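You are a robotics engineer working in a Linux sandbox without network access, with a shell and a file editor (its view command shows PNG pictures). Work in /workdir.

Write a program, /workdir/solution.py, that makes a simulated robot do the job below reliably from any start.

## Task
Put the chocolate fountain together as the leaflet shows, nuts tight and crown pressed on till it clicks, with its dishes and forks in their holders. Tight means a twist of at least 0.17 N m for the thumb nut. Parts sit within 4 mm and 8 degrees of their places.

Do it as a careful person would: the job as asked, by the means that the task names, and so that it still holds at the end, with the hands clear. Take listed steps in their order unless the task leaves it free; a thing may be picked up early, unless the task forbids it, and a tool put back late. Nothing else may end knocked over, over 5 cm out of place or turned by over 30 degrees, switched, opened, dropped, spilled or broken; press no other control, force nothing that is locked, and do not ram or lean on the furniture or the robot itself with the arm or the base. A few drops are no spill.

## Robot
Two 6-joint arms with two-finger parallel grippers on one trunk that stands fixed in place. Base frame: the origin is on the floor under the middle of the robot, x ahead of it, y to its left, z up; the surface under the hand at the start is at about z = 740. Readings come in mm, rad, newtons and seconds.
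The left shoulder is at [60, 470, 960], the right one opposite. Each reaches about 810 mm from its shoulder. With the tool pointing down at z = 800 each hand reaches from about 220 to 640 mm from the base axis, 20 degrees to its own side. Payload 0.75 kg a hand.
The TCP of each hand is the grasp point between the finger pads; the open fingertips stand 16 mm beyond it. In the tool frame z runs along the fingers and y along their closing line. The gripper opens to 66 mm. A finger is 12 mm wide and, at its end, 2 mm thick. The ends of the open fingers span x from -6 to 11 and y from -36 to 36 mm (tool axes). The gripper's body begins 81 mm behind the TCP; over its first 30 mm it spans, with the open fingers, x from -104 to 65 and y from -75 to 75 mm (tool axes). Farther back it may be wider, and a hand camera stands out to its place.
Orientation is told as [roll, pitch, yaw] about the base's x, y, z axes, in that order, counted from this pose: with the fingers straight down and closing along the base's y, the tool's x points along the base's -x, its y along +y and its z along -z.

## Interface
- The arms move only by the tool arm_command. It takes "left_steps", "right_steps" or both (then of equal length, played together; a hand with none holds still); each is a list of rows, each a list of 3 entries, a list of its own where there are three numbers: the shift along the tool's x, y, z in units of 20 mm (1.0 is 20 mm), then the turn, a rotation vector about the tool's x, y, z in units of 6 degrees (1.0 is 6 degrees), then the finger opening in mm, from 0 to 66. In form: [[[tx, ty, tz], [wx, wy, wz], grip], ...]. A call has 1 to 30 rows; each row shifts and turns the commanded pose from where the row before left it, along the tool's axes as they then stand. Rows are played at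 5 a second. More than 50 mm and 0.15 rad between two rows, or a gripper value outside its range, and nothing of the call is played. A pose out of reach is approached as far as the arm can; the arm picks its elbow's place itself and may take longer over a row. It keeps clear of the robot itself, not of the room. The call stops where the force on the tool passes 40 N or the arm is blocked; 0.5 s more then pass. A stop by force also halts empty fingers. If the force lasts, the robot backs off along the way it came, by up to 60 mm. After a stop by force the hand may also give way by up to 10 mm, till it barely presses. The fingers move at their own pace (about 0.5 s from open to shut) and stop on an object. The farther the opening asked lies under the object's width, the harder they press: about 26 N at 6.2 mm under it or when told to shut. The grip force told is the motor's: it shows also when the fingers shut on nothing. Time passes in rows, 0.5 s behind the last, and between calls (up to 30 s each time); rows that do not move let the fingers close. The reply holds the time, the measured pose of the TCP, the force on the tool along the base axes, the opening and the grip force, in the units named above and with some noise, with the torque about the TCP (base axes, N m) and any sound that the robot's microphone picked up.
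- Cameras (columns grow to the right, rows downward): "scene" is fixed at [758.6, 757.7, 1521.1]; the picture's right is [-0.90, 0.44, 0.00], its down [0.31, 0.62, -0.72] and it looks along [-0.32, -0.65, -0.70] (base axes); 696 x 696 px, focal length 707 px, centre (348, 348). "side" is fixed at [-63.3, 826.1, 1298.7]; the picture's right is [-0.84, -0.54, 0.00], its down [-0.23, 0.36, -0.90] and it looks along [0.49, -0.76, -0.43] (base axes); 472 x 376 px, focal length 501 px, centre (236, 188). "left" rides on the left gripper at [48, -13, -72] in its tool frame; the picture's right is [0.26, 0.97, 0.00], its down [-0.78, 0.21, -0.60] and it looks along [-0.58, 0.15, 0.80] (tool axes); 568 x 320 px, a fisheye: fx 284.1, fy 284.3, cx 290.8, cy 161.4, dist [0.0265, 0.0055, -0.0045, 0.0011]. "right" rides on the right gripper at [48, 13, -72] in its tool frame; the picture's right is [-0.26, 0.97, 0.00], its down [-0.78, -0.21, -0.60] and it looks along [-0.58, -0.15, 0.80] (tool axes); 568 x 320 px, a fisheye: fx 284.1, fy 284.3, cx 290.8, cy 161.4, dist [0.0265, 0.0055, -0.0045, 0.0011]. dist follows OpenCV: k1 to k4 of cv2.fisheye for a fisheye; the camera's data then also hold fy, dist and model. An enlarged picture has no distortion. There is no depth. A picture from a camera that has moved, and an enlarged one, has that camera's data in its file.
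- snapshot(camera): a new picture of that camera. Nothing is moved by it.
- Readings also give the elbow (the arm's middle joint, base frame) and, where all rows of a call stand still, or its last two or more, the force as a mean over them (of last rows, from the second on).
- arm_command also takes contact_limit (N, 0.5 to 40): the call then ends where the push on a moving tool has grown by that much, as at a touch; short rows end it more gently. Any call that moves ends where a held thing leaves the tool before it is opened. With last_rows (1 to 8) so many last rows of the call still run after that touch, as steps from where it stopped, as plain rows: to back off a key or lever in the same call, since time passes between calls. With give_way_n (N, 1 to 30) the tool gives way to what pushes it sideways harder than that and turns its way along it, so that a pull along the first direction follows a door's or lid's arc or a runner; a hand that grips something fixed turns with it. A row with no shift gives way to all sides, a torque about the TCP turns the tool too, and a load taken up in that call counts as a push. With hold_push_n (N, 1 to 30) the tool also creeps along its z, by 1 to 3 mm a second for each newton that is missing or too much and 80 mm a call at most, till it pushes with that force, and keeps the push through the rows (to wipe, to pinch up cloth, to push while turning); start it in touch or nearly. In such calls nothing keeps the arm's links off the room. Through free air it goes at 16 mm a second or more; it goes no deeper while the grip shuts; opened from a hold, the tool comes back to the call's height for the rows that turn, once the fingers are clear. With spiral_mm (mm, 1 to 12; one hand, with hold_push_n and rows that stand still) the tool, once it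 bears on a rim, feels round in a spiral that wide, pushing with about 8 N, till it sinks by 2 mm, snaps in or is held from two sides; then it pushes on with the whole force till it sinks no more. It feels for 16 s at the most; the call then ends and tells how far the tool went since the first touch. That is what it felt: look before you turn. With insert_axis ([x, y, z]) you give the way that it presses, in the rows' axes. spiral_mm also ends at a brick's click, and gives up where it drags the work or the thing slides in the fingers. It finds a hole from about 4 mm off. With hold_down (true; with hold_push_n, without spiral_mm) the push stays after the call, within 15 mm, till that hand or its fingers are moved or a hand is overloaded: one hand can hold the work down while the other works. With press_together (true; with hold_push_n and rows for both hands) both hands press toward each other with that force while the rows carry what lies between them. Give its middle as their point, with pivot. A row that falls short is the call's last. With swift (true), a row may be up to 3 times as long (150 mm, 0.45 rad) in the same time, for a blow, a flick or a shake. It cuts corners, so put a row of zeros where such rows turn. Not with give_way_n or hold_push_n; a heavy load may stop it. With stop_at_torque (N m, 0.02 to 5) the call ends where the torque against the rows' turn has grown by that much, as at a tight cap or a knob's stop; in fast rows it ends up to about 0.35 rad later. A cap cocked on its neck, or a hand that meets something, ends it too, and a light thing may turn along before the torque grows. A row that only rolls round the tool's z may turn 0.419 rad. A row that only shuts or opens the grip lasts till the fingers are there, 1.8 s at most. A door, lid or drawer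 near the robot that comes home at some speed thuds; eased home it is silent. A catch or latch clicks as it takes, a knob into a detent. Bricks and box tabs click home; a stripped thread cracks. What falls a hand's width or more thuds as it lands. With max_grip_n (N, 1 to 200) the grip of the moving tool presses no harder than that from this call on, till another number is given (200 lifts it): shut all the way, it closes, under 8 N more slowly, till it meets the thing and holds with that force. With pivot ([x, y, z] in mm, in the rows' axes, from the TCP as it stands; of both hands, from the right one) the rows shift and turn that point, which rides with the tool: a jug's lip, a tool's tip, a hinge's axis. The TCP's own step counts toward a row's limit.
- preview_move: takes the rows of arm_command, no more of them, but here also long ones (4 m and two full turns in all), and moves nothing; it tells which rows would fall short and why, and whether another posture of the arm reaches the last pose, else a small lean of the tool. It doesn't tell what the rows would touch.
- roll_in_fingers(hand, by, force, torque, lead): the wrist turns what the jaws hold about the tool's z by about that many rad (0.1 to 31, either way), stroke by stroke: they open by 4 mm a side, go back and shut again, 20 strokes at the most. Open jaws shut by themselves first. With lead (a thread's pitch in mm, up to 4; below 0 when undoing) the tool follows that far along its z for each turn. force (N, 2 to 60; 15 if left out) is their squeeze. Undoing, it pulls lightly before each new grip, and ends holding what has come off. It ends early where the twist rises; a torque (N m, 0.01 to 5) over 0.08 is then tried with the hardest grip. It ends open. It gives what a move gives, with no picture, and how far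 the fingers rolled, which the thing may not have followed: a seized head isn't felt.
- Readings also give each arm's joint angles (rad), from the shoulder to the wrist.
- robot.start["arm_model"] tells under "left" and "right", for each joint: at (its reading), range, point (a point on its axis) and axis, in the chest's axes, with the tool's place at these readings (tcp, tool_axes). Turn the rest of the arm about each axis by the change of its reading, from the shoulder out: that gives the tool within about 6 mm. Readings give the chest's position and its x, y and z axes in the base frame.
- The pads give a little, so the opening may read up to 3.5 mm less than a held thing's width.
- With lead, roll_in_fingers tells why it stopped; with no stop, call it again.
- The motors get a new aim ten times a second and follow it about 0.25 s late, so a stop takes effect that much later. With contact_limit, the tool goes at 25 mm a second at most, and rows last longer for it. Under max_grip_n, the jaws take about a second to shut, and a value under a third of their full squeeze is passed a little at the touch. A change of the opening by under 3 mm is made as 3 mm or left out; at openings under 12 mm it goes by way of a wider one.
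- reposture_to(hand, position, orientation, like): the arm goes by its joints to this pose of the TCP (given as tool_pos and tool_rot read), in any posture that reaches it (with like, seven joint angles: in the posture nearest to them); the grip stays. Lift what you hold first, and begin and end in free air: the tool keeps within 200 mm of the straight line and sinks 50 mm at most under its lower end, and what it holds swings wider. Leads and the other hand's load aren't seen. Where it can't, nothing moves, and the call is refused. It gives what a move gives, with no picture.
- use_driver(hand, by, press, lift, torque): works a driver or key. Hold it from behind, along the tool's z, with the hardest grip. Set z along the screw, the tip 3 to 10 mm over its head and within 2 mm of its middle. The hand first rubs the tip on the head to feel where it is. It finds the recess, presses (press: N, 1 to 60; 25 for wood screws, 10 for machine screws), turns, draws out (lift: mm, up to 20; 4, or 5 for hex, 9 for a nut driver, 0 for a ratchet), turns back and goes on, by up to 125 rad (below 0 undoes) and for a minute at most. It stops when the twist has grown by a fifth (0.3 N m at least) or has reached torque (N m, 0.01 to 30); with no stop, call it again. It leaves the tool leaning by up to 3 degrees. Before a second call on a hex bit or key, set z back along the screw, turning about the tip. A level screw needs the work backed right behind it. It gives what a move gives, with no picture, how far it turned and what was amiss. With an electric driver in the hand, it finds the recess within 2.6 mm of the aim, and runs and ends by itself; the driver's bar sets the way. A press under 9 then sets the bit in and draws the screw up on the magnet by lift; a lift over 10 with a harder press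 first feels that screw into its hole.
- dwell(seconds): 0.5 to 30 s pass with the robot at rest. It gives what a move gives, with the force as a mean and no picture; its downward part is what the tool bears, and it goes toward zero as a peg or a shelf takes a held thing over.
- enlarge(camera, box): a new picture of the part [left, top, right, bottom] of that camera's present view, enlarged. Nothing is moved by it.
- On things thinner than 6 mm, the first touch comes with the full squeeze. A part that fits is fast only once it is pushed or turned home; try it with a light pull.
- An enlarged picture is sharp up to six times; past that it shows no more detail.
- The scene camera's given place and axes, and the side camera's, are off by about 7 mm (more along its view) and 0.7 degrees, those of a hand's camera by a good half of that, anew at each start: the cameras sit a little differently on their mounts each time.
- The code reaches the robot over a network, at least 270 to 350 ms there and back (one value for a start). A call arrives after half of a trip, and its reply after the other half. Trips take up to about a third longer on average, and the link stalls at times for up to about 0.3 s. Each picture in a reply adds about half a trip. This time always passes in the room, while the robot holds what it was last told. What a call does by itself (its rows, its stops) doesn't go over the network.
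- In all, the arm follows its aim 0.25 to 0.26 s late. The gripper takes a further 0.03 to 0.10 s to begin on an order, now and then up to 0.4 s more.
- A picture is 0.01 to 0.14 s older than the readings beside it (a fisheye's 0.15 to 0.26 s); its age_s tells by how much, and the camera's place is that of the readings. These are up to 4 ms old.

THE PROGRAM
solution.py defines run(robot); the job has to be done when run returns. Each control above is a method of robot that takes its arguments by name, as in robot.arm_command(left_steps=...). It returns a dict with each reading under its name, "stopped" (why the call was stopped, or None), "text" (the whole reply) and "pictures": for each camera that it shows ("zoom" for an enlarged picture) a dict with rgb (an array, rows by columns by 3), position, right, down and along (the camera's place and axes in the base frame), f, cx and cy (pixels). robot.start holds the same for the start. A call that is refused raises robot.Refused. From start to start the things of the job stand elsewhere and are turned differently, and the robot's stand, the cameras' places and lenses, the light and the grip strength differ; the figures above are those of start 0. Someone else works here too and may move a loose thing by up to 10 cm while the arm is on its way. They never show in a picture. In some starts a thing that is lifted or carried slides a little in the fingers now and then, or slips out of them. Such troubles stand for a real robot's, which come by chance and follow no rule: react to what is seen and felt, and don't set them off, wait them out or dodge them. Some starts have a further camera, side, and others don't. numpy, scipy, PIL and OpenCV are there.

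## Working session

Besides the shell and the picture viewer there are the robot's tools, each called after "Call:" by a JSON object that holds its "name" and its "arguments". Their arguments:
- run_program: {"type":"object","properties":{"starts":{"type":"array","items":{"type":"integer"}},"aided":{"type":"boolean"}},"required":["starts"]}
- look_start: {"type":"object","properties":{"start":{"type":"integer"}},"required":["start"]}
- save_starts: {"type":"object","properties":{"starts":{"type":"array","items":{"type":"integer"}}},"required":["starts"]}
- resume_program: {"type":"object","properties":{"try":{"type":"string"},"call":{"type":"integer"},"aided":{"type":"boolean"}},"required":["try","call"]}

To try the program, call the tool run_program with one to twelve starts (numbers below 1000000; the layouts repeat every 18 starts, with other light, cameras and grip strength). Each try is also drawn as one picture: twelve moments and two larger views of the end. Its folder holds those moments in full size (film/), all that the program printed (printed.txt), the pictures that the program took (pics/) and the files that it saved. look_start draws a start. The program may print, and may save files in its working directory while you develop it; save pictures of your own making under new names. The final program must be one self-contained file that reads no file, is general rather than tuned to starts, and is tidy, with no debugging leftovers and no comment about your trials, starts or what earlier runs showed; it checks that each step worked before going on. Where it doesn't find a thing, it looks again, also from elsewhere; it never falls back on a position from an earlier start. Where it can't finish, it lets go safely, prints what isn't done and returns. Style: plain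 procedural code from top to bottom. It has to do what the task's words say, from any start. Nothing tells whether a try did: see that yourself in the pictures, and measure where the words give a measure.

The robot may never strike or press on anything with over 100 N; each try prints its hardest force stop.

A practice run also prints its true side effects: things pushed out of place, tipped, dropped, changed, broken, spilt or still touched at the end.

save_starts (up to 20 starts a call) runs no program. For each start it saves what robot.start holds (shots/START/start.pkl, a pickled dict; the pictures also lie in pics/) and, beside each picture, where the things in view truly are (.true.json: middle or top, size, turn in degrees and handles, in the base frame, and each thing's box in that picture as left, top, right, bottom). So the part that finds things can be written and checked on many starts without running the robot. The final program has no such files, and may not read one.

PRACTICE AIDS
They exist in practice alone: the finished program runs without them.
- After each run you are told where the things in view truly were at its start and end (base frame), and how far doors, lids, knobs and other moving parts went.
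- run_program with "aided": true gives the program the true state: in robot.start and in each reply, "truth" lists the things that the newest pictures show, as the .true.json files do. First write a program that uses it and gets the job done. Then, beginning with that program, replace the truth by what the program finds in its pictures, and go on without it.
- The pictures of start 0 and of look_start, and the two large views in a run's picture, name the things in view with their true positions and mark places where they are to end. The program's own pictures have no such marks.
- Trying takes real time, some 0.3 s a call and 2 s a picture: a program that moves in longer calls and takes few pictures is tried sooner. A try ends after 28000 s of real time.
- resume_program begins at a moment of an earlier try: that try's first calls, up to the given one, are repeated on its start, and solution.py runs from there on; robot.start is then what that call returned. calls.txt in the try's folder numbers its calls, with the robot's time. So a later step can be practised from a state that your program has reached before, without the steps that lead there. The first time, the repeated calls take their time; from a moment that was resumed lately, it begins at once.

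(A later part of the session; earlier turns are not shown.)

```bash
cd /workdir && cat src/10_math.py src/20_shapes.py src/30_vision.py
```

```text
import itertools
import re

import numpy as np
import cv2
from scipy.spatial import ConvexHull
from scipy.spatial.transform import Rotation


# ---------------------------------------------------------------- frames

EX, EY, EZ = np.eye(3)
DOWN = np.diag([-1.0, 1.0, -1.0])
RAD = np.pi / 180
norm = np.linalg.norm


def unit(v):
    return v / np.maximum(norm(v, axis=-1, keepdims=True), 1e-12)


def turn(w):
    return cv2.Rodrigues(np.array(w, float))[0]


def turn_of(R):
    return Rotation.from_matrix(R).as_rotvec()


def frame(p=(0, 0, 0), R=None):
    M = np.eye(4)
    M[:3, 3] = p
    if R is not None:
        M[:3, :3] = R
    return M


def inverse(M):
    return frame(-M[:3, :3].T @ M[:3, 3], M[:3, :3].T)


def carry(M, P):
    return np.asarray(P, float) @ M[:3, :3].T + M[:3, 3]


def shifted(M, d):
    return frame(M[:3, 3] + d, M[:3, :3])


def turned(M, w, about=None):
    """M turned by the rotation vector w about a point, its own origin by default."""
    c = M[:3, 3] if about is None else np.asarray(about, float)
    R = turn(w)
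    return frame(c + R @ (M[:3, 3] - c), R @ M[:3, :3])


def upright(p, yaw=0.0):
    return frame(p, turn(EZ * yaw))


def yaw_of(M):
    return np.arctan2(M[1, 0], M[0, 0])


def lean_of(M):
    return np.arccos(np.clip(M[2, 2], -1, 1))


def wrap(a, period=2 * np.pi):
    return (a + period / 2) % period - period / 2


def swing(a, b):
    """The smallest rotation vector that takes direction a to direction b."""
    c = np.cross(a, b)
    return unit(c) * np.arctan2(norm(c), np.dot(a, b))


def blend(A, B, t):
    w = turn_of(B[:3, :3] @ A[:3, :3].T)
    return frame(A[:3, 3] + t * (B[:3, 3] - A[:3, 3]), turn(t * w) @ A[:3, :3])


def tool_axes(heading, tilt):
    """Fingers tilted up from straight down toward a heading, closing along a level line."""
    return turn(EZ * heading) @ turn(-EY * tilt) @ DOWN


# ---------------------------------------------------------------- shapes (mm, z up from the foot)

def make_shape(middle, size, rings=(), sides=(), lines=(), cones=(), hulls=(), bulk=()):
    """A shape within size of its middle: edges to look for (rings, outlines of cones, lines), surfaces that hide things
    (cones, convex hulls) and the room it takes up (blocks)."""
    return {"middle": np.array(middle, float), "size": size, "rings": np.array(rings, float).reshape(-1, 4),
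            "sides": np.array(sides, float).reshape(-1, 6), "lines": np.array(lines, float).reshape(-1, 2, 3),
            "cones": np.array(cones, float).reshape(-1, 6), "hulls": list(hulls), "bulk": np.array(bulk, float).reshape(-1, 9)}


def block(r, z0, z1, x=0, y=0, half=(0, 0), hollow=-1e4):
    """An upright block: all within r of a rectangle, but for a hollow round its middle. The last number is its yaw."""
    return (x, y, *half, r, hollow, z0, z1, 0)


def lathe(profile, x=0, y=0):
    return [(x, y, *a, *b) for a, b in zip(profile, profile[1:])]


def rings_at(points, x=0, y=0):
    return [(x, y, r, z) for r, z in points]


def outline(corners, z):
    return [((*corners[i - 1], z), (*corners[i], z)) for i in range(len(corners))]


def hull(points):
    return np.unique(np.round(ConvexHull(np.array(points, float)).equations, 6), axis=0)


def prism(corners, z0, z1):
    return hull([(*p, z) for p in corners for z in (z0, z1)])


def oblong(x0, x1, y0, y1):
    return [(x0, y0), (x1, y0), (x1, y1), (x0, y1)]


def turned_part(profile, rings, sides, bulk):
    r, h = np.max(profile, axis=0)
    return make_shape((0, 0, h / 2), np.hypot(r, h / 2), rings_at([profile[i] for i in rings]),
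                      [lathe(profile)[i] for i in sides], cones=lathe(profile), bulk=bulk)


STUDS = [(0, 56), (0, -56)]
RINGS = [(0, 152), (0, -152)]
SOCKETS = [(64, 124), (-64, 124), (64, -124), (-64, -124)]
RACK = np.array([145, 0, 0])
RACK_HOLES = [(0, 0), (0, 60), (0, 120), (0, 180)]
AUGER_HOLE = (0, -60)
TRAY_TOP, SOCKET_TOP, MOTOR_TOP, STUD_TOP, FLANGE_TOP, TOWER_TOP = 12, 52, 70, 92, 78, 243
MAT_THICKNESS = 12


def base_shape():
    tray = [(sx * 58.2 + 29.3 * np.cos(a), sy * 160.5 + 29.3 * np.sin(a))
            for k, (sx, sy) in enumerate(((1, 1), (-1, 1), (-1, -1), (1, -1)))
            for a in (k + np.linspace(0, 1, 5)) * np.pi / 2]
    rings, sides = rings_at([(79.9, TRAY_TOP), (74.35, 68.45), (8.9, 74.9)]), []
    cones = lathe([(79.9, TRAY_TOP), (79.9, 52), (74.35, 68.45), (72, MOTOR_TOP), (8.9, MOTOR_TOP), (8.9, 74.9), (0, 74.9)])
    for x, y in STUDS:
        sides += lathe([(2.95, MOTOR_TOP + 2), (2.95, STUD_TOP - 2)], x, y)
        cones += lathe([(2.9, MOTOR_TOP), (2.9, STUD_TOP)], x, y)
    for x, y in RINGS:
        wall = [(26.6, TRAY_TOP), (27.7, 19.8), (28.9, 19.2), (29.4, TRAY_TOP)]
        rings += rings_at(wall, x, y)
        cones += lathe(wall, x, y)
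    for x, y in SOCKETS:
        post = [(10.75, TRAY_TOP), (10.75, SOCKET_TOP), (6, SOCKET_TOP), (0, SOCKET_TOP)]
        rings += rings_at(post[:3], x, y)
        sides += lathe(post, x, y)[:1]
        cones += lathe(post, x, y)
    bulk = [block(30, 0, TRAY_TOP, half=(58, 160)), block(80, 0, MOTOR_TOP)] + [block(11, 0, SOCKET_TOP, *p) for p in SOCKETS]
    bulk += [block(29.5, 0, 20, *p) for p in RINGS] + [block(3, 0, STUD_TOP, *p) for p in STUDS]
    return make_shape((0, 0, 30), 205, rings, sides, outline(tray, 11.3), cones, [prism(np.array(tray) * 0.995, 0, 11)], bulk)


def rack_shape():
    bar, stand = oblong(-14.05, 14.05, -25.1, 205.1), oblong(-20.05, 20.05, -80.05, -39.95)
    return make_shape((0, 60, 35), 155, [(x, y, 4.85, 35) for x, y in RACK_HOLES] + [(*AUGER_HOLE, 10.5, 40)],
                      lines=outline(bar, 35) + outline(stand, 40), hulls=[prism(bar, 0, 35), prism(stand, 0, 40)],
                      bulk=[block(0, 0, 35, 0, 90, (14, 115)), block(0, 0, 40, *AUGER_HOLE, (20, 20))])


def bowl_shape():
    shape = turned_part([(0, 3), (9.55, 3), (80, 3), (92.35, 22), (92.35, 36), (95, 36), (95, 22), (83, 0)], [1, 2, 4, 5], [],
                        [block(95, 0, 36, hollow=91), block(92, 0, 14, hollow=82), block(83, 0, 3)])
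    shape["rings"] = np.vstack([shape["rings"], [(x, y, 3.55, 3) for x, y in STUDS]])
    return shape


def tower_shape():
    shape = turned_part([(22, 5), (22, 64.9), (19, 64.9), (19, 100.9), (16, 100.9), (16, 136.9), (13.45, 136.9),
                         (13.45, 170), (11, 170)], [1, 3, 5, 7, 8], [0, 2, 4, 6],
                        [block(22, 0, 5, half=(0, 48)), block(22, 0, 65), block(19, 0, 101), block(16, 0, 137), block(13.5, 0, 170)])
    flange = [(-12, 70), (12, 70), (26, 20), (26, -20), (12, -70), (-12, -70), (-26, -20), (-26, 20)]
    shape["rings"] = np.vstack([shape["rings"], [(x, y, 3.5, 5) for x, y in STUDS]])
    return dict(shape, size=112, lines=np.array(outline(flange, 5), float), hulls=[prism(flange, 0, 5)])


def tier_shape(skirt, bore):
    return turned_part([(skirt - 0.1, 0), (skirt - 4.05, 9), ((skirt + bore) / 2, 17), (bore + 3.05, 22), (bore + 3.05, 34),
                        (bore, 34)], [0, 3, 4, 5] + [1] * (skirt > 60), [3],
                       [block(skirt, 0, 9), block((skirt + bore) / 2, 0, 17), block(bore + 3, 0, 34)])


def slab(z, x0, x1, y0, y1):
    return [(x, y, z) for x, y in oblong(x0, x1, y0, y1)]


def finger_pieces(opening):
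    """Corners of the convex pieces of both fingers, in the tool's frame."""
    root = slab(-36, -22.5, 17.7, 5.5, 26)
    pieces = (slab(TIP[2], -1.2, 8, 0, 2) + root, root + slab(-47, -27, 26, 5.5, 30) + slab(-57, -27, 26, 5.5, 31) + slab(-81, -20, 17, 5.5, 31))
    return [(np.array(p) + EY * opening / 2) * [1, side, 1] for side in (-1, 1) for p in pieces]


def body_pieces(hand):
    """Corners of the gripper's rail, counterweight, camera and neck."""
    y = -13 if hand == "left" else 13
    return [np.array(p, float) for p in (
        slab(-81, -24, 22, -75, 75) + slab(-111, -24, 22, -75, 75) + slab(-111, -36, 36, -20, 20),
        [(x, side * 24, z) for x, z in ((-103, -95), (-62, -113), (-117, -123), (-74, -143)) for side in (-1, 1)],
        slab(-70, 44, 54, y - 8, y + 8) + slab(-82, 40, 66, y - 13, y + 13) + slab(-94, 48, 62, y - 10, y + 10),
        slab(-111, -45, 22, -27, 27) + slab(-215, -45, 22, -27, 27))]


def fingers_shape(opening):
    outlines = [((-1.16, -0.1, 15.7), (-20.1, 5.1, -30)), ((8.04, -0.1, 15.7), (-1.16, -0.1, 15.7)), ((8.04, 2, 15.7), (16.46, 23.06, -30))]
    return make_shape(TIP, 130, lines=[(np.array(line) + EY * opening / 2) * [1, side, 1] for side in (-1, 1) for line in outlines])


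TIP = np.array([3.4, 0, 15.7])
SHAPES = {
    "base": base_shape(),
    "rack": rack_shape(),
    "bowl": bowl_shape(),
    "tower": tower_shape(),
    "nut": turned_part([(3.25, 0), (12.2, 0), (12.2, 14), (3.25, 14)], [0, 1, 2, 3], [1], [block(12.3, 0, 14)]),
    "auger": turned_part([(4.45, 0), (4.45, 155), (6.35, 156.3), (6.35, 185.6), (0, 185.6)], [2, 3], [0, 2],
                         [block(9, 0, 150), block(6.5, 0, 186)]),
    "large tier": tier_shape(64, 19.5),
    "medium tier": tier_shape(52, 16.5),
    "small tier": tier_shape(40, 14),
    "crown": turned_part([(17.5, 0), (17.5, 35), (21.45, 40), (21.45, 46), (0, 46)], [0, 2, 3], [0, 2], [block(21.5, 0, 46)]),
    "dish": turned_part([(25.4, 1.35), (25.5, 36), (22.85, 36), (0, 36)], [0, 1, 2], [0], [block(25.5, 0, 36)]),
    "fork": turned_part([(1.75, 0), (1.75, 100), (5.85, 104), (5.85, 157), (0, 157)], [3], [0, 2],
                        [block(2, 0, 100), block(6, 100, 158)]),
}


# ---------------------------------------------------------------- pictures

def make_view(picture):
    """A picture with its camera's pose and lens, and a smoothed copy for finding edges."""
    axes = np.array([picture["right"], picture["down"], picture["along"]], float).T
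    u, _, vt = np.linalg.svd(axes)
    rgb = np.ascontiguousarray(picture["rgb"], np.uint8)
    soft = cv2.GaussianBlur(rgb.astype(np.float32), (0, 0), 0.9)
    return {"rgb": rgb, "soft": 16 * np.sqrt(soft + 12), "pose": frame(picture["position"], u @ vt),
            "f": np.array([picture["f"], picture.get("fy", picture["f"])]),
            "c": np.array([picture["cx"], picture["cy"]]) - 0.5,
            "dist": picture.get("dist") if picture.get("model") == "fisheye" else None, "screens": [], "doubt": 0.12}


def project(view, P):
    Q = (np.asarray(P, float) - view["pose"][:3, 3]) @ view["pose"][:3, :3]
    if view["dist"] is None:
        return Q[..., :2] / np.maximum(Q[..., 2:], 1.0) * view["f"] + view["c"]
    r = np.maximum(norm(Q[..., :2], axis=-1, keepdims=True), 1e-9)
    a = np.arctan2(r, Q[..., 2:])
    bent = a * np.polyval(np.append(view["dist"][::-1], 1), a * a)
    return Q[..., :2] / r * bent * view["f"] + view["c"]


def sight(view, uv):
    """Directions of the lines of sight through pixels."""
    d = (np.asarray(uv, float) - view["c"]) / view["f"]
    if view["dist"] is not None:
        bent = np.maximum(norm(d, axis=-1, keepdims=True), 1e-9)
        a = bent
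        for _ in range(5):
            a = bent / np.polyval(np.append(view["dist"][::-1], 1), a * a)
        d = np.concatenate([d / bent * np.sin(a), np.cos(a)], -1)
    else:
        d = unit(np.concatenate([d, np.ones_like(d[..., :1])], -1))
    return d @ view["pose"][:3, :3].T


def at_height(view, uv, z):
    d, eye = sight(view, uv), view["pose"][:3, 3]
    return eye + d * (z - eye[2]) / np.minimum(d[..., 2:], -1e-3)


def in_picture(view, uv, margin=3):
    h, w = view["rgb"].shape[:2]
    return (uv[..., 0] > margin) & (uv[..., 0] < w - 1 - margin) & (uv[..., 1] > margin) & (uv[..., 1] < h - 1 - margin)


def pixels(image, uv):
    flat = np.asarray(uv, np.float32).reshape(len(uv), -1, 2)
    got = cv2.remap(image, flat[..., 0], flat[..., 1], cv2.INTER_LINEAR, borderMode=cv2.BORDER_REPLICATE)
    return got.reshape(uv.shape[:-1] + image.shape[2:])


def px_per_mm(view, p):
    return view["f"][0] / norm(np.asarray(p) - view["pose"][:3, 3])


# ---------------------------------------------------------------- what hides what

def hidden_by(shape, P, eye, skin=0.8):
    """Which points a shape hides from an eye, all in the shape's own frame."""
    reach = norm(eye - P, axis=1)
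    D = (eye - P) / reach[:, None]
    hidden = np.zeros(len(P), bool)
    cones = shape["cones"]
    if len(cones):
        x, y, r0, z0, r1, z1 = (c[None] for c in cones.T)
        px, py, pz = P[:, :1] - x, P[:, 1:2] - y, P[:, 2:]
        dx, dy, dz = D[:, :1], D[:, 1:2], D[:, 2:]
        flat = np.abs(z1 - z0) < 1e-6
        t = (z0 - pz) / np.where(np.abs(dz) < 1e-9, 1e-9, dz)
        r = np.hypot(px + t * dx, py + t * dy)
        hit = flat & (t > skin) & (t < reach[:, None]) & (r > np.minimum(r0, r1) - 1e-6) & (r < np.maximum(r0, r1))
        k = (r1 - r0) / np.where(flat, 1, z1 - z0)
        here = r0 + k * (pz - z0) - 0.05
        a = dx * dx + dy * dy - (k * dz) ** 2
        a = np.where(np.abs(a) < 1e-9, 1e-9, a)
        b = px * dx + py * dy - here * k * dz
        square = b * b - a * (px * px + py * py - here * here)
        root = np.sqrt(np.maximum(square, 0))
        for t in ((-b - root) / a, (-b + root) / a):
            z = pz + t * dz
            hit |= ~flat & (square > 0) & (t > skin) & (t < reach[:, None]) & ((z - z0) * (z - z1) < 0)
        hidden |= hit.any(1)
    for planes in shape["hulls"]:
        out, rate = P @ planes[:, :3].T + planes[:, 3] + 0.05, D @ planes[:, :3].T
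        t = -out / np.where(np.abs(rate) < 1e-9, 1e-9, rate)
        enter = np.where(rate < 0, t, -1e9).max(1)
        leave = np.where(rate >= 0, t, 1e9).min(1)
        hidden |= (enter < leave) & (leave > skin) & (enter < reach)
    return hidden


def hidden_in(view, P, screens):
    hidden = np.zeros(len(P), bool)
    eye = view["pose"][:3, 3]
    rays = unit(P - eye)
    for shape, pose in screens:
        near = ~hidden & (norm(np.cross(rays, carry(pose, shape["middle"]) - eye), axis=1) < shape["size"])
        if near.any():
            back = inverse(pose)
            hidden[near] = hidden_by(shape, carry(back, P[near]), carry(back, eye))
    return hidden


def edge_points(shape, eye, step):
    """Points along a shape's edges and outlines as seen from an eye, their directions and their edge's number."""
    P, D, which = [], [], []

    def add(points, directions):
        which.append(np.full(len(points), len(P)))
        P.append(points)
        D.append(np.broadcast_to(directions, points.shape))

    def add_line(a, b):
        n = int(np.clip(norm(b - a) / step, 1, 30))
        add(a + (np.arange(n)[:, None] + 0.5) / n * (b - a), unit(b - a))

    for x, y, r, z in shape["rings"]:
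        a = np.linspace(0, 2 * np.pi, int(np.clip(2 * np.pi * r / step, 12, 90)), endpoint=False)
        c, s = np.cos(a), np.sin(a)
        add(np.stack([x + r * c, y + r * s, z + 0 * c], 1), np.stack([-s, c, 0 * c], 1))
    for x, y, r0, z0, r1, z1 in shape["sides"]:
        cos = (r0 + (r1 - r0) / (z1 - z0) * (eye[2] - z0)) / max(np.hypot(eye[0] - x, eye[1] - y), 1e-6)
        for sign in (-1, 1) if abs(cos) < 0.9 else ():
            a = np.arctan2(eye[1] - y, eye[0] - x) + sign * np.arccos(cos)
            out = np.array([np.cos(a), np.sin(a), 0])
            add_line(np.array([x, y, z0]) + r0 * out, np.array([x, y, z1]) + r1 * out)
    for a, b in shape["lines"]:
        add_line(a, b)
    return np.concatenate(P), np.concatenate(D), np.concatenate(which)


def seen_edges(view, shape, pose, screens=(), spacing=7):
    """The edge points of a shape at a pose that a view should show: own-frame points, pixels and pixel normals."""
    eye = carry(inverse(pose), view["pose"][:3, 3])
    P, D, which = edge_points(shape, eye, spacing / px_per_mm(view, carry(pose, shape["middle"])))
    W = carry(pose, P)
    uv = project(view, W)
    keep = in_picture(view, uv) & ((W - view["pose"][:3, 3]) @ view["pose"][:3, 2] > 10)
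    keep[keep] = ~hidden_by(shape, P[keep], eye)
    keep[keep] = ~hidden_in(view, W[keep], list(screens) + view["screens"])
    cells = np.round(uv[keep] / (0.7 * spacing)) @ [1e3, 1e6] + which[keep]
    keep[keep] = np.isin(np.arange(len(cells)), np.unique(cells, return_index=True)[1])
    along = unit(project(view, W[keep] + 0.2 * D[keep] @ pose[:3, :3].T) - uv[keep])
    return P[keep], uv[keep], along[:, ::-1] * [1, -1], which[keep]


# ---------------------------------------------------------------- fitting a shape to edges

def edge_strength(view, uv, normal, reach, width=2):
    """Strength of the colour change across each point's normal, at whole pixels from -reach to reach."""
    across = np.arange(-reach - 1, reach + 2)[None, :, None, None] * normal[:, None, None]
    along = np.linspace(-width, width, 3)[None, None, :, None] * (normal[:, ::-1] * [1, -1])[:, None, None]
    colours = pixels(view["soft"], uv[:, None, None] + across + along).mean(2)
    return norm(colours[:, 2:] - colours[:, :-2], axis=2) / 2


def nearest_edges(view, uv, normal, reach):
    """For each point the offset of the likeliest edge along its normal, and how distinct that edge is (0 to 1)."""
    g = edge_strength(view, uv, normal, reach + 1)
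    left, mid, right = g[:, :-2], g[:, 1:-1], g[:, 2:]
    offsets = np.arange(-reach, reach + 1)
    distinct = mid ** 2 / (mid ** 2 + 2.5 ** 2) * (mid >= left) * (mid > right)
    best = (distinct * mid ** 0.5 * np.exp(-1.5 * (offsets / reach) ** 2)).argmax(1)
    i = np.arange(len(uv))
    curve = np.minimum(left[i, best] - 2 * mid[i, best] + right[i, best], -1e-6)
    return offsets[best] + np.clip(0.5 * (left[i, best] - right[i, best]) / curve, -0.5, 0.5), distinct[i, best]


def nudged(pose, x, about):
    """The pose after a shift x[:3] and a turn x[3:] about a point."""
    return shifted(turned(pose, x[3:], about), x[:3])


def pixel_rates(view, W, about):
    """How the pixels of points move with a shift and a turn about a point: n x 2 x 6."""
    uv = project(view, W)
    J = np.stack([(project(view, W + 0.05 * e) - uv) / 0.05 for e in np.eye(3)], 2)
    return np.concatenate([J, np.cross((W - about)[:, None], J)], 2)


def edge_maps(view, tolerance):
    """For eight directions, where the picture has an edge across that direction within some pixels."""
    level = int(np.clip(np.log2(max(tolerance, 1) / 1.5), 0, 2))
    if ("maps", level) not in view:
        image = view["soft"]
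        for _ in range(max(level - 1, 0)):
            image = cv2.pyrDown(image)
        gx, gy = cv2.Sobel(image, -1, 1, 0) / 8, cv2.Sobel(image, -1, 0, 1) / 8
        g = [norm(gx * np.float32(np.cos(a)) + gy * np.float32(np.sin(a)), axis=2) for a in np.arange(8) * np.pi / 8]
        maps = []
        for k in range(8):
            own = np.maximum(g[k] - 1.5 * g[k - 4], 0) ** 2
            own = cv2.GaussianBlur(own / (own + 2.5 ** 2), (0, 0), 1.0)
            maps.append(cv2.GaussianBlur(cv2.dilate(own, np.ones((3, 3))), (0, 0), 1.0 + 0.8 * (level > 0)))
        view["maps", level] = np.stack(maps)
    return view["maps", level], 2 ** max(level - 1, 0)


def vote(view, shape, pose, moves, about, grain, screens=(), most=260):
    """How well the shape's edges meet the picture's after each of many small moves; grain (mm) is their spacing."""
    P, uv, normal, _ = seen_edges(view, shape, pose, screens)
    if len(P) < 8:
        return np.zeros(len(moves))
    some = slice(None, None, int(np.ceil(len(P) / most)))
    P, uv, normal = P[some], uv[some], normal[some]
    maps, shrink = edge_maps(view, grain * px_per_mm(view, carry(pose, shape["middle"])))
    J = pixel_rates(view, carry(pose, P), about).astype(np.float32)
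    direction = np.round(np.arctan2(normal[:, 1], normal[:, 0]) * 8 / np.pi).astype(int) % 8
    col, row = (np.clip(((uv[:, k:k + 1] + J[:, k] @ moves.T.astype(np.float32)) / shrink + 0.5).astype(np.int32),
                        0, maps.shape[2 - k] - 1) for k in (0, 1))
    return maps[direction[:, None], row, col].sum(0) / (len(P) + 15)


def move_grid(*axes):
    """All sums of multiples of some moves; each axis is (move as six numbers, extent, step)."""
    ticks = [np.arange(-int(np.ceil(extent / step)), int(np.ceil(extent / step)) + 1) * step for _, extent, step in axes]
    return np.stack(np.meshgrid(*ticks, indexing="ij"), -1).reshape(-1, len(axes)) @ np.array([a[0] for a in axes])


def as_shift(d):
    return np.append(d, np.zeros(3))


def as_turn(w):
    return np.append(np.zeros(3), w)


def best_moves(moves, scores, count, apart, lever):
    """The best-scoring moves that differ from each other; lever (mm) weighs turns against shifts."""
    scores, weights, found = scores.copy(), np.repeat([1.0, lever], 3), []
    while len(found) < count and scores.max() > 0:
        found.append(moves[scores.argmax()])
        scores[norm((moves - found[-1]) * weights, axis=1) < apart] = 0
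    return found


def fit(parts, pose, views, spread, about=None, reaches=(3, 2, 1.2, 0.8, 0.6), screens=(), prior=None):
    """Fit a rigid group of shapes, given as (shape, pose within the group), to the edges in some views.

    spread is how far the pose may be from the prior (three shifts and three turns about a point, or their covariance).
    Gives the pose, the share
    of edge points that were found, their number, and the remaining uncertainty as a covariance."""
    prior = pose if prior is None else prior
    anchor = parts[0][0]["middle"] if about is None else carry(inverse(pose), about)
    stiffness = np.linalg.inv(spread) if np.ndim(spread) == 2 else np.diag(1 / np.array(spread, float) ** 2)
    found, count, H = 0.0, 0, stiffness
    for reach in reaches:
        about = carry(pose, anchor)
        rows = []
        for view in views:
            own = []
            for k, (shape, within) in enumerate(parts):
                others = [(s, pose @ M) for i, (s, M) in enumerate(parts) if i != k]
                P, uv, normal, _ = seen_edges(view, shape, pose @ within, others + list(screens))
                if len(P):
                    W = carry(pose @ within, P)
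                    scale = view["f"][0] / norm(W - view["pose"][:3, 3], axis=1)
                    span = max(2, int(round(reach * np.median(scale))))
                    offset, distinct = nearest_edges(view, uv, normal, span)
                    J = np.einsum("ni,nij->nj", normal, pixel_rates(view, W, about))
                    own.append(np.column_stack([J, offset, distinct, 0 * offset + max(0.6, span / 3), np.hypot(0.4, view["doubt"] * scale)]))
            if own:
                own = np.vstack(own)
                own[:, 9] *= np.sqrt(1 + len(own) / 10)
                rows.append(own)
        if not rows:
            return {"pose": pose, "found": 0.0, "count": 0, "cov": np.linalg.inv(stiffness)}
        rows = np.vstack(rows)
        J, (offset, distinct, slack, noise) = rows[:, :6], rows[:, 6:].T
        home = np.append(carry(prior, anchor) - about, turn_of(prior[:3, :3] @ pose[:3, :3].T))
        x = np.zeros(6)
        for wide in (2.0, 1.0, 1.0):
            weight = distinct / (1 + ((offset - J @ x) / (wide * slack)) ** 2) ** 2 / noise ** 2
            H = J.T @ (J * weight[:, None]) + stiffness
            x = np.linalg.solve(H, J.T @ (weight * offset) + stiffness @ home)
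        pose = nudged(pose, x, about)
        found, count = np.mean(distinct / (1 + ((offset - J @ x) / (1.5 * slack)) ** 4)), len(rows)
    return {"pose": pose, "found": found, "count": count, "cov": np.linalg.inv(H)}
```

```bash
cd /workdir && cat src/40_arms.py src/45_room.py src/50_moves.py
```

```text
# ---------------------------------------------------------------- the arms' geometry

HANDS = ("left", "right")
OTHER = {"left": "right", "right": "left"}
SIDE = {"left": 1, "right": -1}
SHOULDER = {hand: np.array([60.0, 470 * SIDE[hand], 960]) for hand in HANDS}
UPPER_ARM, FOREARM, HAND_LENGTH, KINK = 305.9, 300.1, 199.45, 0.196
JOINT_RANGE = np.array([[-1.6, -1.7, 0.55, -2.85, 0.28, -2.85], [1.6, 1.15, 2.85, 2.85, 2.05, 2.85]])
ERROR_SPREAD = np.array([12, 12, 5, 0.005, 0.005, 0.02] + [0.005, 0.006, 0.006, 0.035, 0.035, 0.035]
                        + [0.0007, 0.001, 0.008, 0.008] + [0.4, 0.4, 0.4, 0.008, 0.008, 0.008])

arms = {}


def links(hand, q):
    """Points on the six joints' axes, those axes, and the tool's pose."""
    waist = turn(EZ * q[0])
    fore = waist @ turn(EY * (q[1] + q[2]))
    rolled = fore @ turn(EZ * q[3])
    R = rolled @ turn(EY * q[4]) @ turn(EZ * q[5])
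    elbow = SHOULDER[hand] + waist @ turn(EY * (q[1] + KINK))[:, 2] * UPPER_ARM
    wrist = elbow + fore[:, 2] * FOREARM
    return (np.array([SHOULDER[hand], SHOULDER[hand], elbow, wrist, wrist, wrist]),
            np.array([EZ, waist[:, 1], waist[:, 1], fore[:, 2], rolled[:, 1], R[:, 2]]), frame(wrist + R[:, 2] * HAND_LENGTH, R))


def joint_rates(hand, q, about):
    """Shift of a point on the hand and the hand's turn per radian of each joint: 6 x 6."""
    points, axes, _ = links(hand, q)
    return np.vstack([np.cross(axes, about - points).T, axes.T])


def wrist_angles(q, R):
    W = (turn(EZ * q[0]) @ turn(EY * (q[1] + q[2]))).T @ R
    return np.array([np.arctan2(W[1, 2], W[0, 2]), np.arccos(np.clip(W[2, 2], -1, 1)), np.arctan2(W[2, 1], -W[2, 0])])


def motor_angles(hand, M):
    """The joint angles for a tool pose as the motors read it; out of reach the arm is stretched toward it."""
    w = M[:3, 3] - M[:3, 2] * HAND_LENGTH - SHOULDER[hand]
    d, slope = norm(w), np.arctan2(np.hypot(w[0], w[1]), w[2])
    upper = slope - np.arccos(np.clip((UPPER_ARM ** 2 + d * d - FOREARM ** 2) / (2 * UPPER_ARM * d), -1, 1))
    fore = slope + np.arccos(np.clip((FOREARM ** 2 + d * d - UPPER_ARM ** 2) / (2 * FOREARM * d), -1, 1))
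    q = np.array([np.arctan2(w[1], w[0]), upper - KINK, fore - upper + KINK])
    return np.append(q, wrist_angles(q, M[:3, :3]))


def within_range(q):
    return np.min(np.minimum(q - JOINT_RANGE[0], JOINT_RANGE[1] - q))


def gravity_torques(hand, q):
    """Roughly what the arm's weight puts on each joint, in N m."""
    points, axes, M = links(hand, q)
    loads = ((1, 8, (points[1] + points[2]) / 2), (2, 7, (points[2] + points[3]) / 2), (5, 10, carry(M, (-12, 0, -115))))
    return sum(-weight * np.cross(axes, p - points)[:, 2] * (np.arange(6) <= last) for last, weight, p in loads) / 1000


def joint_errors(hand, q):
    """How the joints' offsets and their sag under weight add to what the motors read: 6 x 10."""
    return np.hstack([np.eye(6), np.diag(gravity_torques(hand, q))[:, 1:5]])


def stand_of(hand):
    arm = arms[hand]
    return nudged(arm["stand"], arm["errors"][:6], np.zeros(3))


def true_angles(hand, q):
    return q + joint_errors(hand, q) @ arms[hand]["errors"][6:16]


def true_pose(hand, q):
    """Where the tool truly is, in the fountain's frame, when the motors read q."""
    return stand_of(hand) @ links(hand, true_angles(hand, q))[2]


def angles_for(hand, M):
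    """What the motors must read for the tool to be at a pose in the fountain's frame."""
    true = motor_angles(hand, inverse(stand_of(hand)) @ M)
    q = 2 * true - true_angles(hand, true)
    return q + true - true_angles(hand, q)


def tool_pose(hand):
    return true_pose(hand, arms[hand]["q"])


def mount_of(hand):
    arm = arms[hand]
    return nudged(arm["mount"], arm["errors"][16:], TIP)


def learn_errors(hand, q, camera, about, cov):
    """Take into the arm's errors that its camera was found at a pose, within cov of a shift and a turn about a point."""
    arm = arms[hand]
    stand, tool = stand_of(hand), true_pose(hand, q)
    expected = tool @ mount_of(hand)
    move = camera @ inverse(expected)
    miss = np.append(carry(move, about) - about, turn_of(move[:3, :3]))

    def rigid(R, centre):
        return np.block([[R, np.cross(R.T, about - centre).T], [np.zeros((3, 3)), R]])

    joints = np.kron(np.eye(2), stand[:3, :3]) @ joint_rates(hand, true_angles(hand, q), carry(inverse(stand), about))
    H = np.hstack([rigid(np.eye(3), np.zeros(3)), joints @ joint_errors(hand, q), rigid(tool[:3, :3], carry(tool, TIP))])
    play = joints * [0.0005, 0.001, 0.001, 0.003, 0.003, 0.003]
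    S = H @ arm["cov"] @ H.T + cov + play @ play.T
    gain = arm["cov"] @ H.T @ np.linalg.inv(S)
    arm["errors"] = arm["errors"] + gain @ miss
    arm["cov"] = arm["cov"] - gain @ S @ gain.T


# ---------------------------------------------------------------- room to move in

things = []
SCENERY = np.array([block(0, -100, 0, -20, 0, (194, 489)), block(0, -100, -MAT_THICKNESS, 150, 0, (405, 1500)),
                    block(0, -20, 330, 330, -320, (112, 220)), block(0, -100, 900, 0, -900, (900, 150))])


def surface_points(pieces, step=9):
    points = []
    for corners in pieces:
        for a, b, c in corners[ConvexHull(corners).simplices]:
            n = int(max(norm(b - a), norm(c - a), norm(c - b)) / step * 2) + 1
            points += [a + (b - a) * i / n + (c - a) * j / n for i in range(n + 1) for j in range(n + 1 - i)]
    points = np.vstack(list(pieces) + [points])
    return np.vstack(list(pieces) + [points[np.unique(np.round(points / step), axis=0, return_index=True)[1]]])


FINGER_POINTS = surface_points(finger_pieces(1e-3), 6)
BODY_POINTS = {hand: surface_points(body_pieces(hand), 13) for hand in HANDS}


def hand_points(hand, opening):
    return np.vstack([FINGER_POINTS + np.sign(FINGER_POINTS[:, 1:2]) * EY * opening / 2, BODY_POINTS[hand]])


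def thing_points(thing):
    """Points on the outside of a thing, in its own frame."""
    a = np.arange(20)[:, None] * np.pi / 10
    around = np.hstack([np.cos(a), np.sin(a)])
    return np.vstack([np.column_stack([around * r + np.sign(around) * (hx, hy) + (x, y), z + 0 * a])
                      for x, y, hx, hy, r, _, z0, z1, _ in SHAPES[thing["name"]]["bulk"]
                      for z in np.linspace(z0, z1, int((z1 - z0) / 25) + 2)])


def bulk_of(thing, pose=None):
    pose = thing["pose"] if pose is None else pose
    bulk = SHAPES[thing["name"]]["bulk"].copy()
    if lean_of(pose) > 15 * RAD:
        return np.array([block(r + hy, p[2] - r - hy, p[2] + r, *p[:2]) for x, y, _, hy, r, _, z0, z1, _ in bulk
                         for p in carry(pose, [(x, y, z) for z in np.linspace(z0, z1, int((z1 - z0) / 10) + 2)])])
    middles = carry(pose, np.column_stack([bulk[:, :2], bulk[:, 7]]))
    bulk[:, :2], bulk[:, 8] = middles[:, :2], yaw_of(pose)
    bulk[:, 6:8] += middles[:, 2:] - bulk[:, 7:8]
    return bulk


def arm_line(hand, q):
    """Points along the upper arm and the forearm."""
    points = carry(stand_of(hand), links(hand, q)[0][1:4])
    return np.vstack([np.linspace(points[0], points[1], 6)[2:], np.linspace(points[1], points[2], 9)[1:]])


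def obstacles(hand, skip=(), other_arm=True):
    """The blocks that a hand has to keep clear of."""
    platform = [block(0, -100, 85, stand_of(hand)[0, 3] - 40, 0, (200, 900))]
    blocks = [SCENERY, platform] + [bulk_of(t) for t in things if not any(t is s for s in list(skip) + [arms[hand]["holds"]])]
    if other_arm:
        other = OTHER[hand]
        balls = [(p, 55) for p in arm_line(other, arms[other]["q"])]
        balls += [(carry(tool_pose(other), p), r) for p, r in (((0, 0, -25), 55), ((0, -40, -96), 55), ((0, 40, -96), 55),
                                                               ((-85, 0, -118), 50), ((50, 0, -82), 30), ((-10, 0, -160), 55))]
        blocks.append([block(r, p[2] - r, p[2] + r, *p[:2]) for p, r in balls])
    return np.vstack(blocks)


def distances(P, blocks):
    """From each point to each block; below zero inside."""
    x, y, hx, hy, r, hollow, z0, z1, yaw = blocks.T
    dx, dy, z = P[:, :1] - x, P[:, 1:2] - y, P[:, 2:]
    u, v = np.abs(dx * np.cos(yaw) + dy * np.sin(yaw)) - hx, np.abs(dy * np.cos(yaw) - dx * np.sin(yaw)) - hy
    d = np.hypot(np.maximum(u, 0), np.maximum(v, 0)) + np.minimum(np.maximum(u, v), 0)
    side, up = np.maximum(d - r, hollow - d), np.maximum(z - z1, z0 - z)
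    return np.hypot(np.maximum(side, 0), np.maximum(up, 0)) + np.minimum(np.maximum(side, up), 0)


def gap(P, blocks, most=60):
    """The least distance between some points and some blocks, up to most."""
    middle = (P.min(0) + P.max(0)) / 2
    near = distances(middle[None], blocks)[0] < norm(P - middle, axis=1).max() + most
    return min(most, distances(P, blocks[near]).min()) if near.any() else most


def clearance(hand, q, points, blocks):
    """How far the arm, with some points that ride on its tool, is from the blocks."""
    return min(gap(carry(true_pose(hand, q), points), blocks), gap(arm_line(hand, q), blocks, 100) - 40)


def leg(hand, a, b, level):
    """Joint angles from a to b: straight through the joints, or so that a held thing only turns about the vertical."""
    count = int(np.max(np.abs(b - a) * [20, 20, 15, 8, 9, 8])) + 1
    path = np.linspace(a, b, count + 1)
    if not level:
        return path[1:]
    A, B = links(hand, a)[2], links(hand, b)[2]
    heading = yaw_of(B @ inverse(A))
    for angle in (heading, heading - np.sign(heading) * 2 * np.pi):
        count = max(count, int(abs(angle) * 9) + 1)
        path, tipped = np.linspace(a, b, count + 1), turned(B, -EZ * angle)
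        for q, t in zip(path, np.linspace(0, 1, count + 1)):
            q[3:] = wrist_angles(q, turn(EZ * angle * t) @ blend(A, tipped, t)[:3, :3])
        if path[:, 4].min() > 0.2 and np.abs(path[:, 3:]).max() < 2.95 and np.abs(np.diff(path, axis=0)).max() < 0.5:
            return path[1:]
    return None


def drawn_back(hand, q, up, back):
    """The same attitude with the wrist raised and drawn toward the shoulder."""
    M = links(hand, q)[2]
    wrist = M[:3, 3] - M[:3, 2] * HAND_LENGTH - SHOULDER[hand]
    height = min(wrist[2] + up, 400)
    out = np.clip(norm(wrist[:2]) - back, 200, np.sqrt(580 ** 2 - height ** 2))
    return motor_angles(hand, shifted(M, np.append(unit(wrist[:2]) * out, height) - wrist))


def route(hand, start, goal, points, blocks, level):
    """A path of joint angles that keeps clear of the blocks, or None."""
    ends = [(true_pose(hand, q)[:3, 3], clearance(hand, q, points, blocks) - 3) for q in (start, goal)]
    known = {}

    def free(q):
        p = true_pose(hand, q)[:3, 3]
        return clearance(hand, q, points, blocks) > min([28] + [room + 0.15 * norm(p - end) for end, room in ends])

    def clear_leg(a, b):
        key = a.tobytes() + b.tobytes()
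        if key not in known:
            path = leg(hand, a, b, level)
            known[key] = path if path is not None and all(free(q) for q in path[::-1]) else None
        return known[key]

    def ways_out(q):
        detours = [drawn_back(hand, q, up, back) for up in (0, 70, 150, 260) for back in (0, 90, 200) if up or back]
        return [q] + [d for d in detours if within_range(d) > -0.05]

    def length(stops):
        return sum(norm((b - a) * [2, 2, 1.5, 0.5, 0.7, 0.4]) for a, b in zip(stops, stops[1:]))

    for stops in sorted(([start, a, b, goal] for a in ways_out(start) for b in ways_out(goal)), key=length):
        legs = [(a, b) for a, b in zip(stops, stops[1:]) if a is not b]
        if all(clear_leg(*pair) is not None for pair in legs[:1] + legs[:0:-1]):
            return np.vstack([clear_leg(*pair) for pair in legs])
    return None


# ---------------------------------------------------------------- moving

class Trouble(Exception):
    """A step did not work out."""


link = {"heard": ""}
PARKED = {hand: np.array([0.25 * SIDE[hand], -0.45, 1.85, 0, 1.5, 0]) for hand in HANDS}


def read(reply):
    for hand, arm in arms.items():
        roll, pitch, yaw = reply[hand + "_tool_rot"]
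        arm["q"] = motor_angles(hand, frame(reply[hand + "_tool_pos"], turn(EZ * yaw) @ turn(EY * pitch) @ turn(EX * roll) @ DOWN))
        arm["width"] = reply[hand + "_width"]
        if arm["holds"] is not None:
            arm["holds"]["pose"] = tool_pose(hand) @ arm["holds"]["in hand"]
    link["reply"] = reply
    link["heard"] += str(reply.get("heard", ""))
    return reply


def reposture(hand, q):
    """Go by the joints to an aim that is then known exactly."""
    M = links(hand, q)[2]
    angles = Rotation.from_matrix(M[:3, :3] @ DOWN).as_euler("xyz")
    read(link["robot"].reposture_to(hand=hand, position=M[:3, 3].tolist(), orientation=angles.tolist()))
    arms[hand]["aim"] = q


def stopped_row(reply):
    number = re.search(r"row (\d+)", reply["stopped"])
    return int(number.group(1)) if number else 30


def send(hand, aims, grips=None, may_stop=False, **options):
    """Play a row for each aim, given as motor angles; rows that are too long are split."""
    arm = arms[hand]
    grips = np.broadcast_to(arm["grip"] if grips is None else np.clip(grips, 0, 66), len(aims))
    rows, here = [], links(hand, arm["aim"])[2]
    for q, grip in zip(aims, grips):
        goal, start = links(hand, q)[2], here
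        step = inverse(start) @ goal
        count = int(max(norm(step[:3, 3]) / 49, norm(turn_of(step[:3, :3])) / 0.147)) + 1
        for k in range(count):
            there = blend(start, goal, (k + 1) / count)
            step, here = inverse(here) @ there, there
            rows.append([(step[:3, 3] / 20).tolist(), (turn_of(step[:3, :3]) / (6 * RAD)).tolist(), float(grip)])
    arm["aim"], arm["grip"] = np.array(aims[-1]), grips[-1]
    for k in range(0, len(rows), 30):
        reply = read(link["robot"].arm_command(**{hand + "_steps": rows[k:k + 30]}, **options))
        if reply["stopped"]:
            arm["aim"], arm["grip"] = arm["q"], rows[min(k + stopped_row(reply), len(rows)) - 1][2]
            if not may_stop:
                raise Trouble("the %s arm was %s" % (hand, reply["stopped"]))
            break
    return reply


def lag(hand, q, way):
    """How far the aim must lead each joint against sag and friction when it turns one way (1), the other (-1) or rests."""
    arm = arms[hand]
    load = np.ones(6)
    load[1] = 0.1 + 0.9 * gravity_torques(hand, q)[1] / 8
    return (arm["sag"] + way * arm["rub"]) * load


def follow(hand, path, grip=None, free=True, **options):
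    """Make the joints pass through a path and rest at its end. A free move also teaches their sag and friction."""
    arm = arms[hand]
    ways = np.clip(np.diff(np.vstack([arm["q"], path]), axis=0) / [0.0006, 0.0012, 0.0015, 0.002, 0.002, 0.002], -1, 1)
    aims = [q + lag(hand, q, way) for q, way in zip(path, ways)]
    grips = grip if np.ndim(grip) == 0 else list(grip) + [grip[-1]] * 2
    reply = send(hand, aims + [aims[-1], path[-1] + lag(hand, path[-1], 0)], grips, **options)
    miss = np.clip(path[-1] - arm["q"], -0.012, 0.012)
    if free:
        moving = np.abs(ways[-1]) > 0.99
        arm["sag"] += miss * np.where(moving, 0.4, [0.4, 0, 0.3, 0.4, 0.4, 0.4])
        arm["rub"][1:3] = np.maximum(arm["rub"] + 0.4 * miss * ways[-1] * moving, 0.003)[1:3]
    return reply


def miss_of(hand, M, point):
    """How far a point that rides on the tool is from where it would be with the tool at M, and by what angle."""
    here = tool_pose(hand)
    return carry(here, point) - carry(M, point), norm(turn_of(here[:3, :3] @ M[:3, :3].T))


def settle(hand, M, slack=0.7, point=TIP, tries=5):
    """Correct the arm's trailing until the tool is at a pose."""
    q = angles_for(hand, M)
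    for _ in range(tries):
        off, angle = miss_of(hand, M, point)
        if norm(off * [1, 1, 0.6]) < slack and angle < slack * 0.6 * RAD:
            break
        follow(hand, [q])


def straight(hand, M, step=12.0, start=None):
    """The joint angles along a straight line of the tool, slowing at its end."""
    start = tool_pose(hand) if start is None else start
    count = int(max(norm(M[:3, 3] - start[:3, 3]), 200 * norm(turn_of(M[:3, :3] @ start[:3, :3].T))) / step) + 1
    return [angles_for(hand, blend(start, M, t)) for t in list((np.arange(count) + 0.7) / count) + [1]]


def glide(hand, M, step=12.0, grip=None, free=True):
    return follow(hand, straight(hand, M, step), grip, free)


def riding_points(hand, opening=None):
    arm = arms[hand]
    points = hand_points(hand, arm["width"] if opening is None else opening)
    return points if arm["holds"] is None else np.vstack([points, carry(arm["holds"]["in hand"], thing_points(arm["holds"]))])


def travel(hand, q, grip=None):
    """Go to some joint angles on a free route, with a held thing kept level and the other arm out of the way."""
    arm = arms[hand]
    if q is not PARKED[hand]:
        park(OTHER[hand])
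    points, blocks = riding_points(hand, max(arm["width"], grip or 0)), obstacles(hand)
    path = route(hand, arm["q"], q, points, blocks, arm["holds"] is not None) if clearance(hand, q, points, blocks) > 0 else None
    if path is None:
        raise Trouble("there is no free way for the %s arm" % hand)
    path = np.vstack([arm["q"], path])
    eased = [0.7 * path[0] + 0.3 * path[1]] + list(path[1:-1]) + [0.3 * path[-2] + 0.7 * path[-1], 0.07 * path[-2] + 0.93 * path[-1], q]
    follow(hand, eased, grip)
    if norm(miss_of(hand, true_pose(hand, q), TIP)[0]) > 20:
        raise Trouble("the %s arm did not get to its goal" % hand)


def park(hand):
    if norm(arms[hand]["q"] - PARKED[hand]) > 0.2:
        travel(hand, PARKED[hand])


def grip_at(hand, opening, force=200):
    """Move only the fingers; gives the width at which they come to rest."""
    send(hand, [arms[hand]["aim"]], opening, max_grip_n=force)
    return arms[hand]["width"]
```

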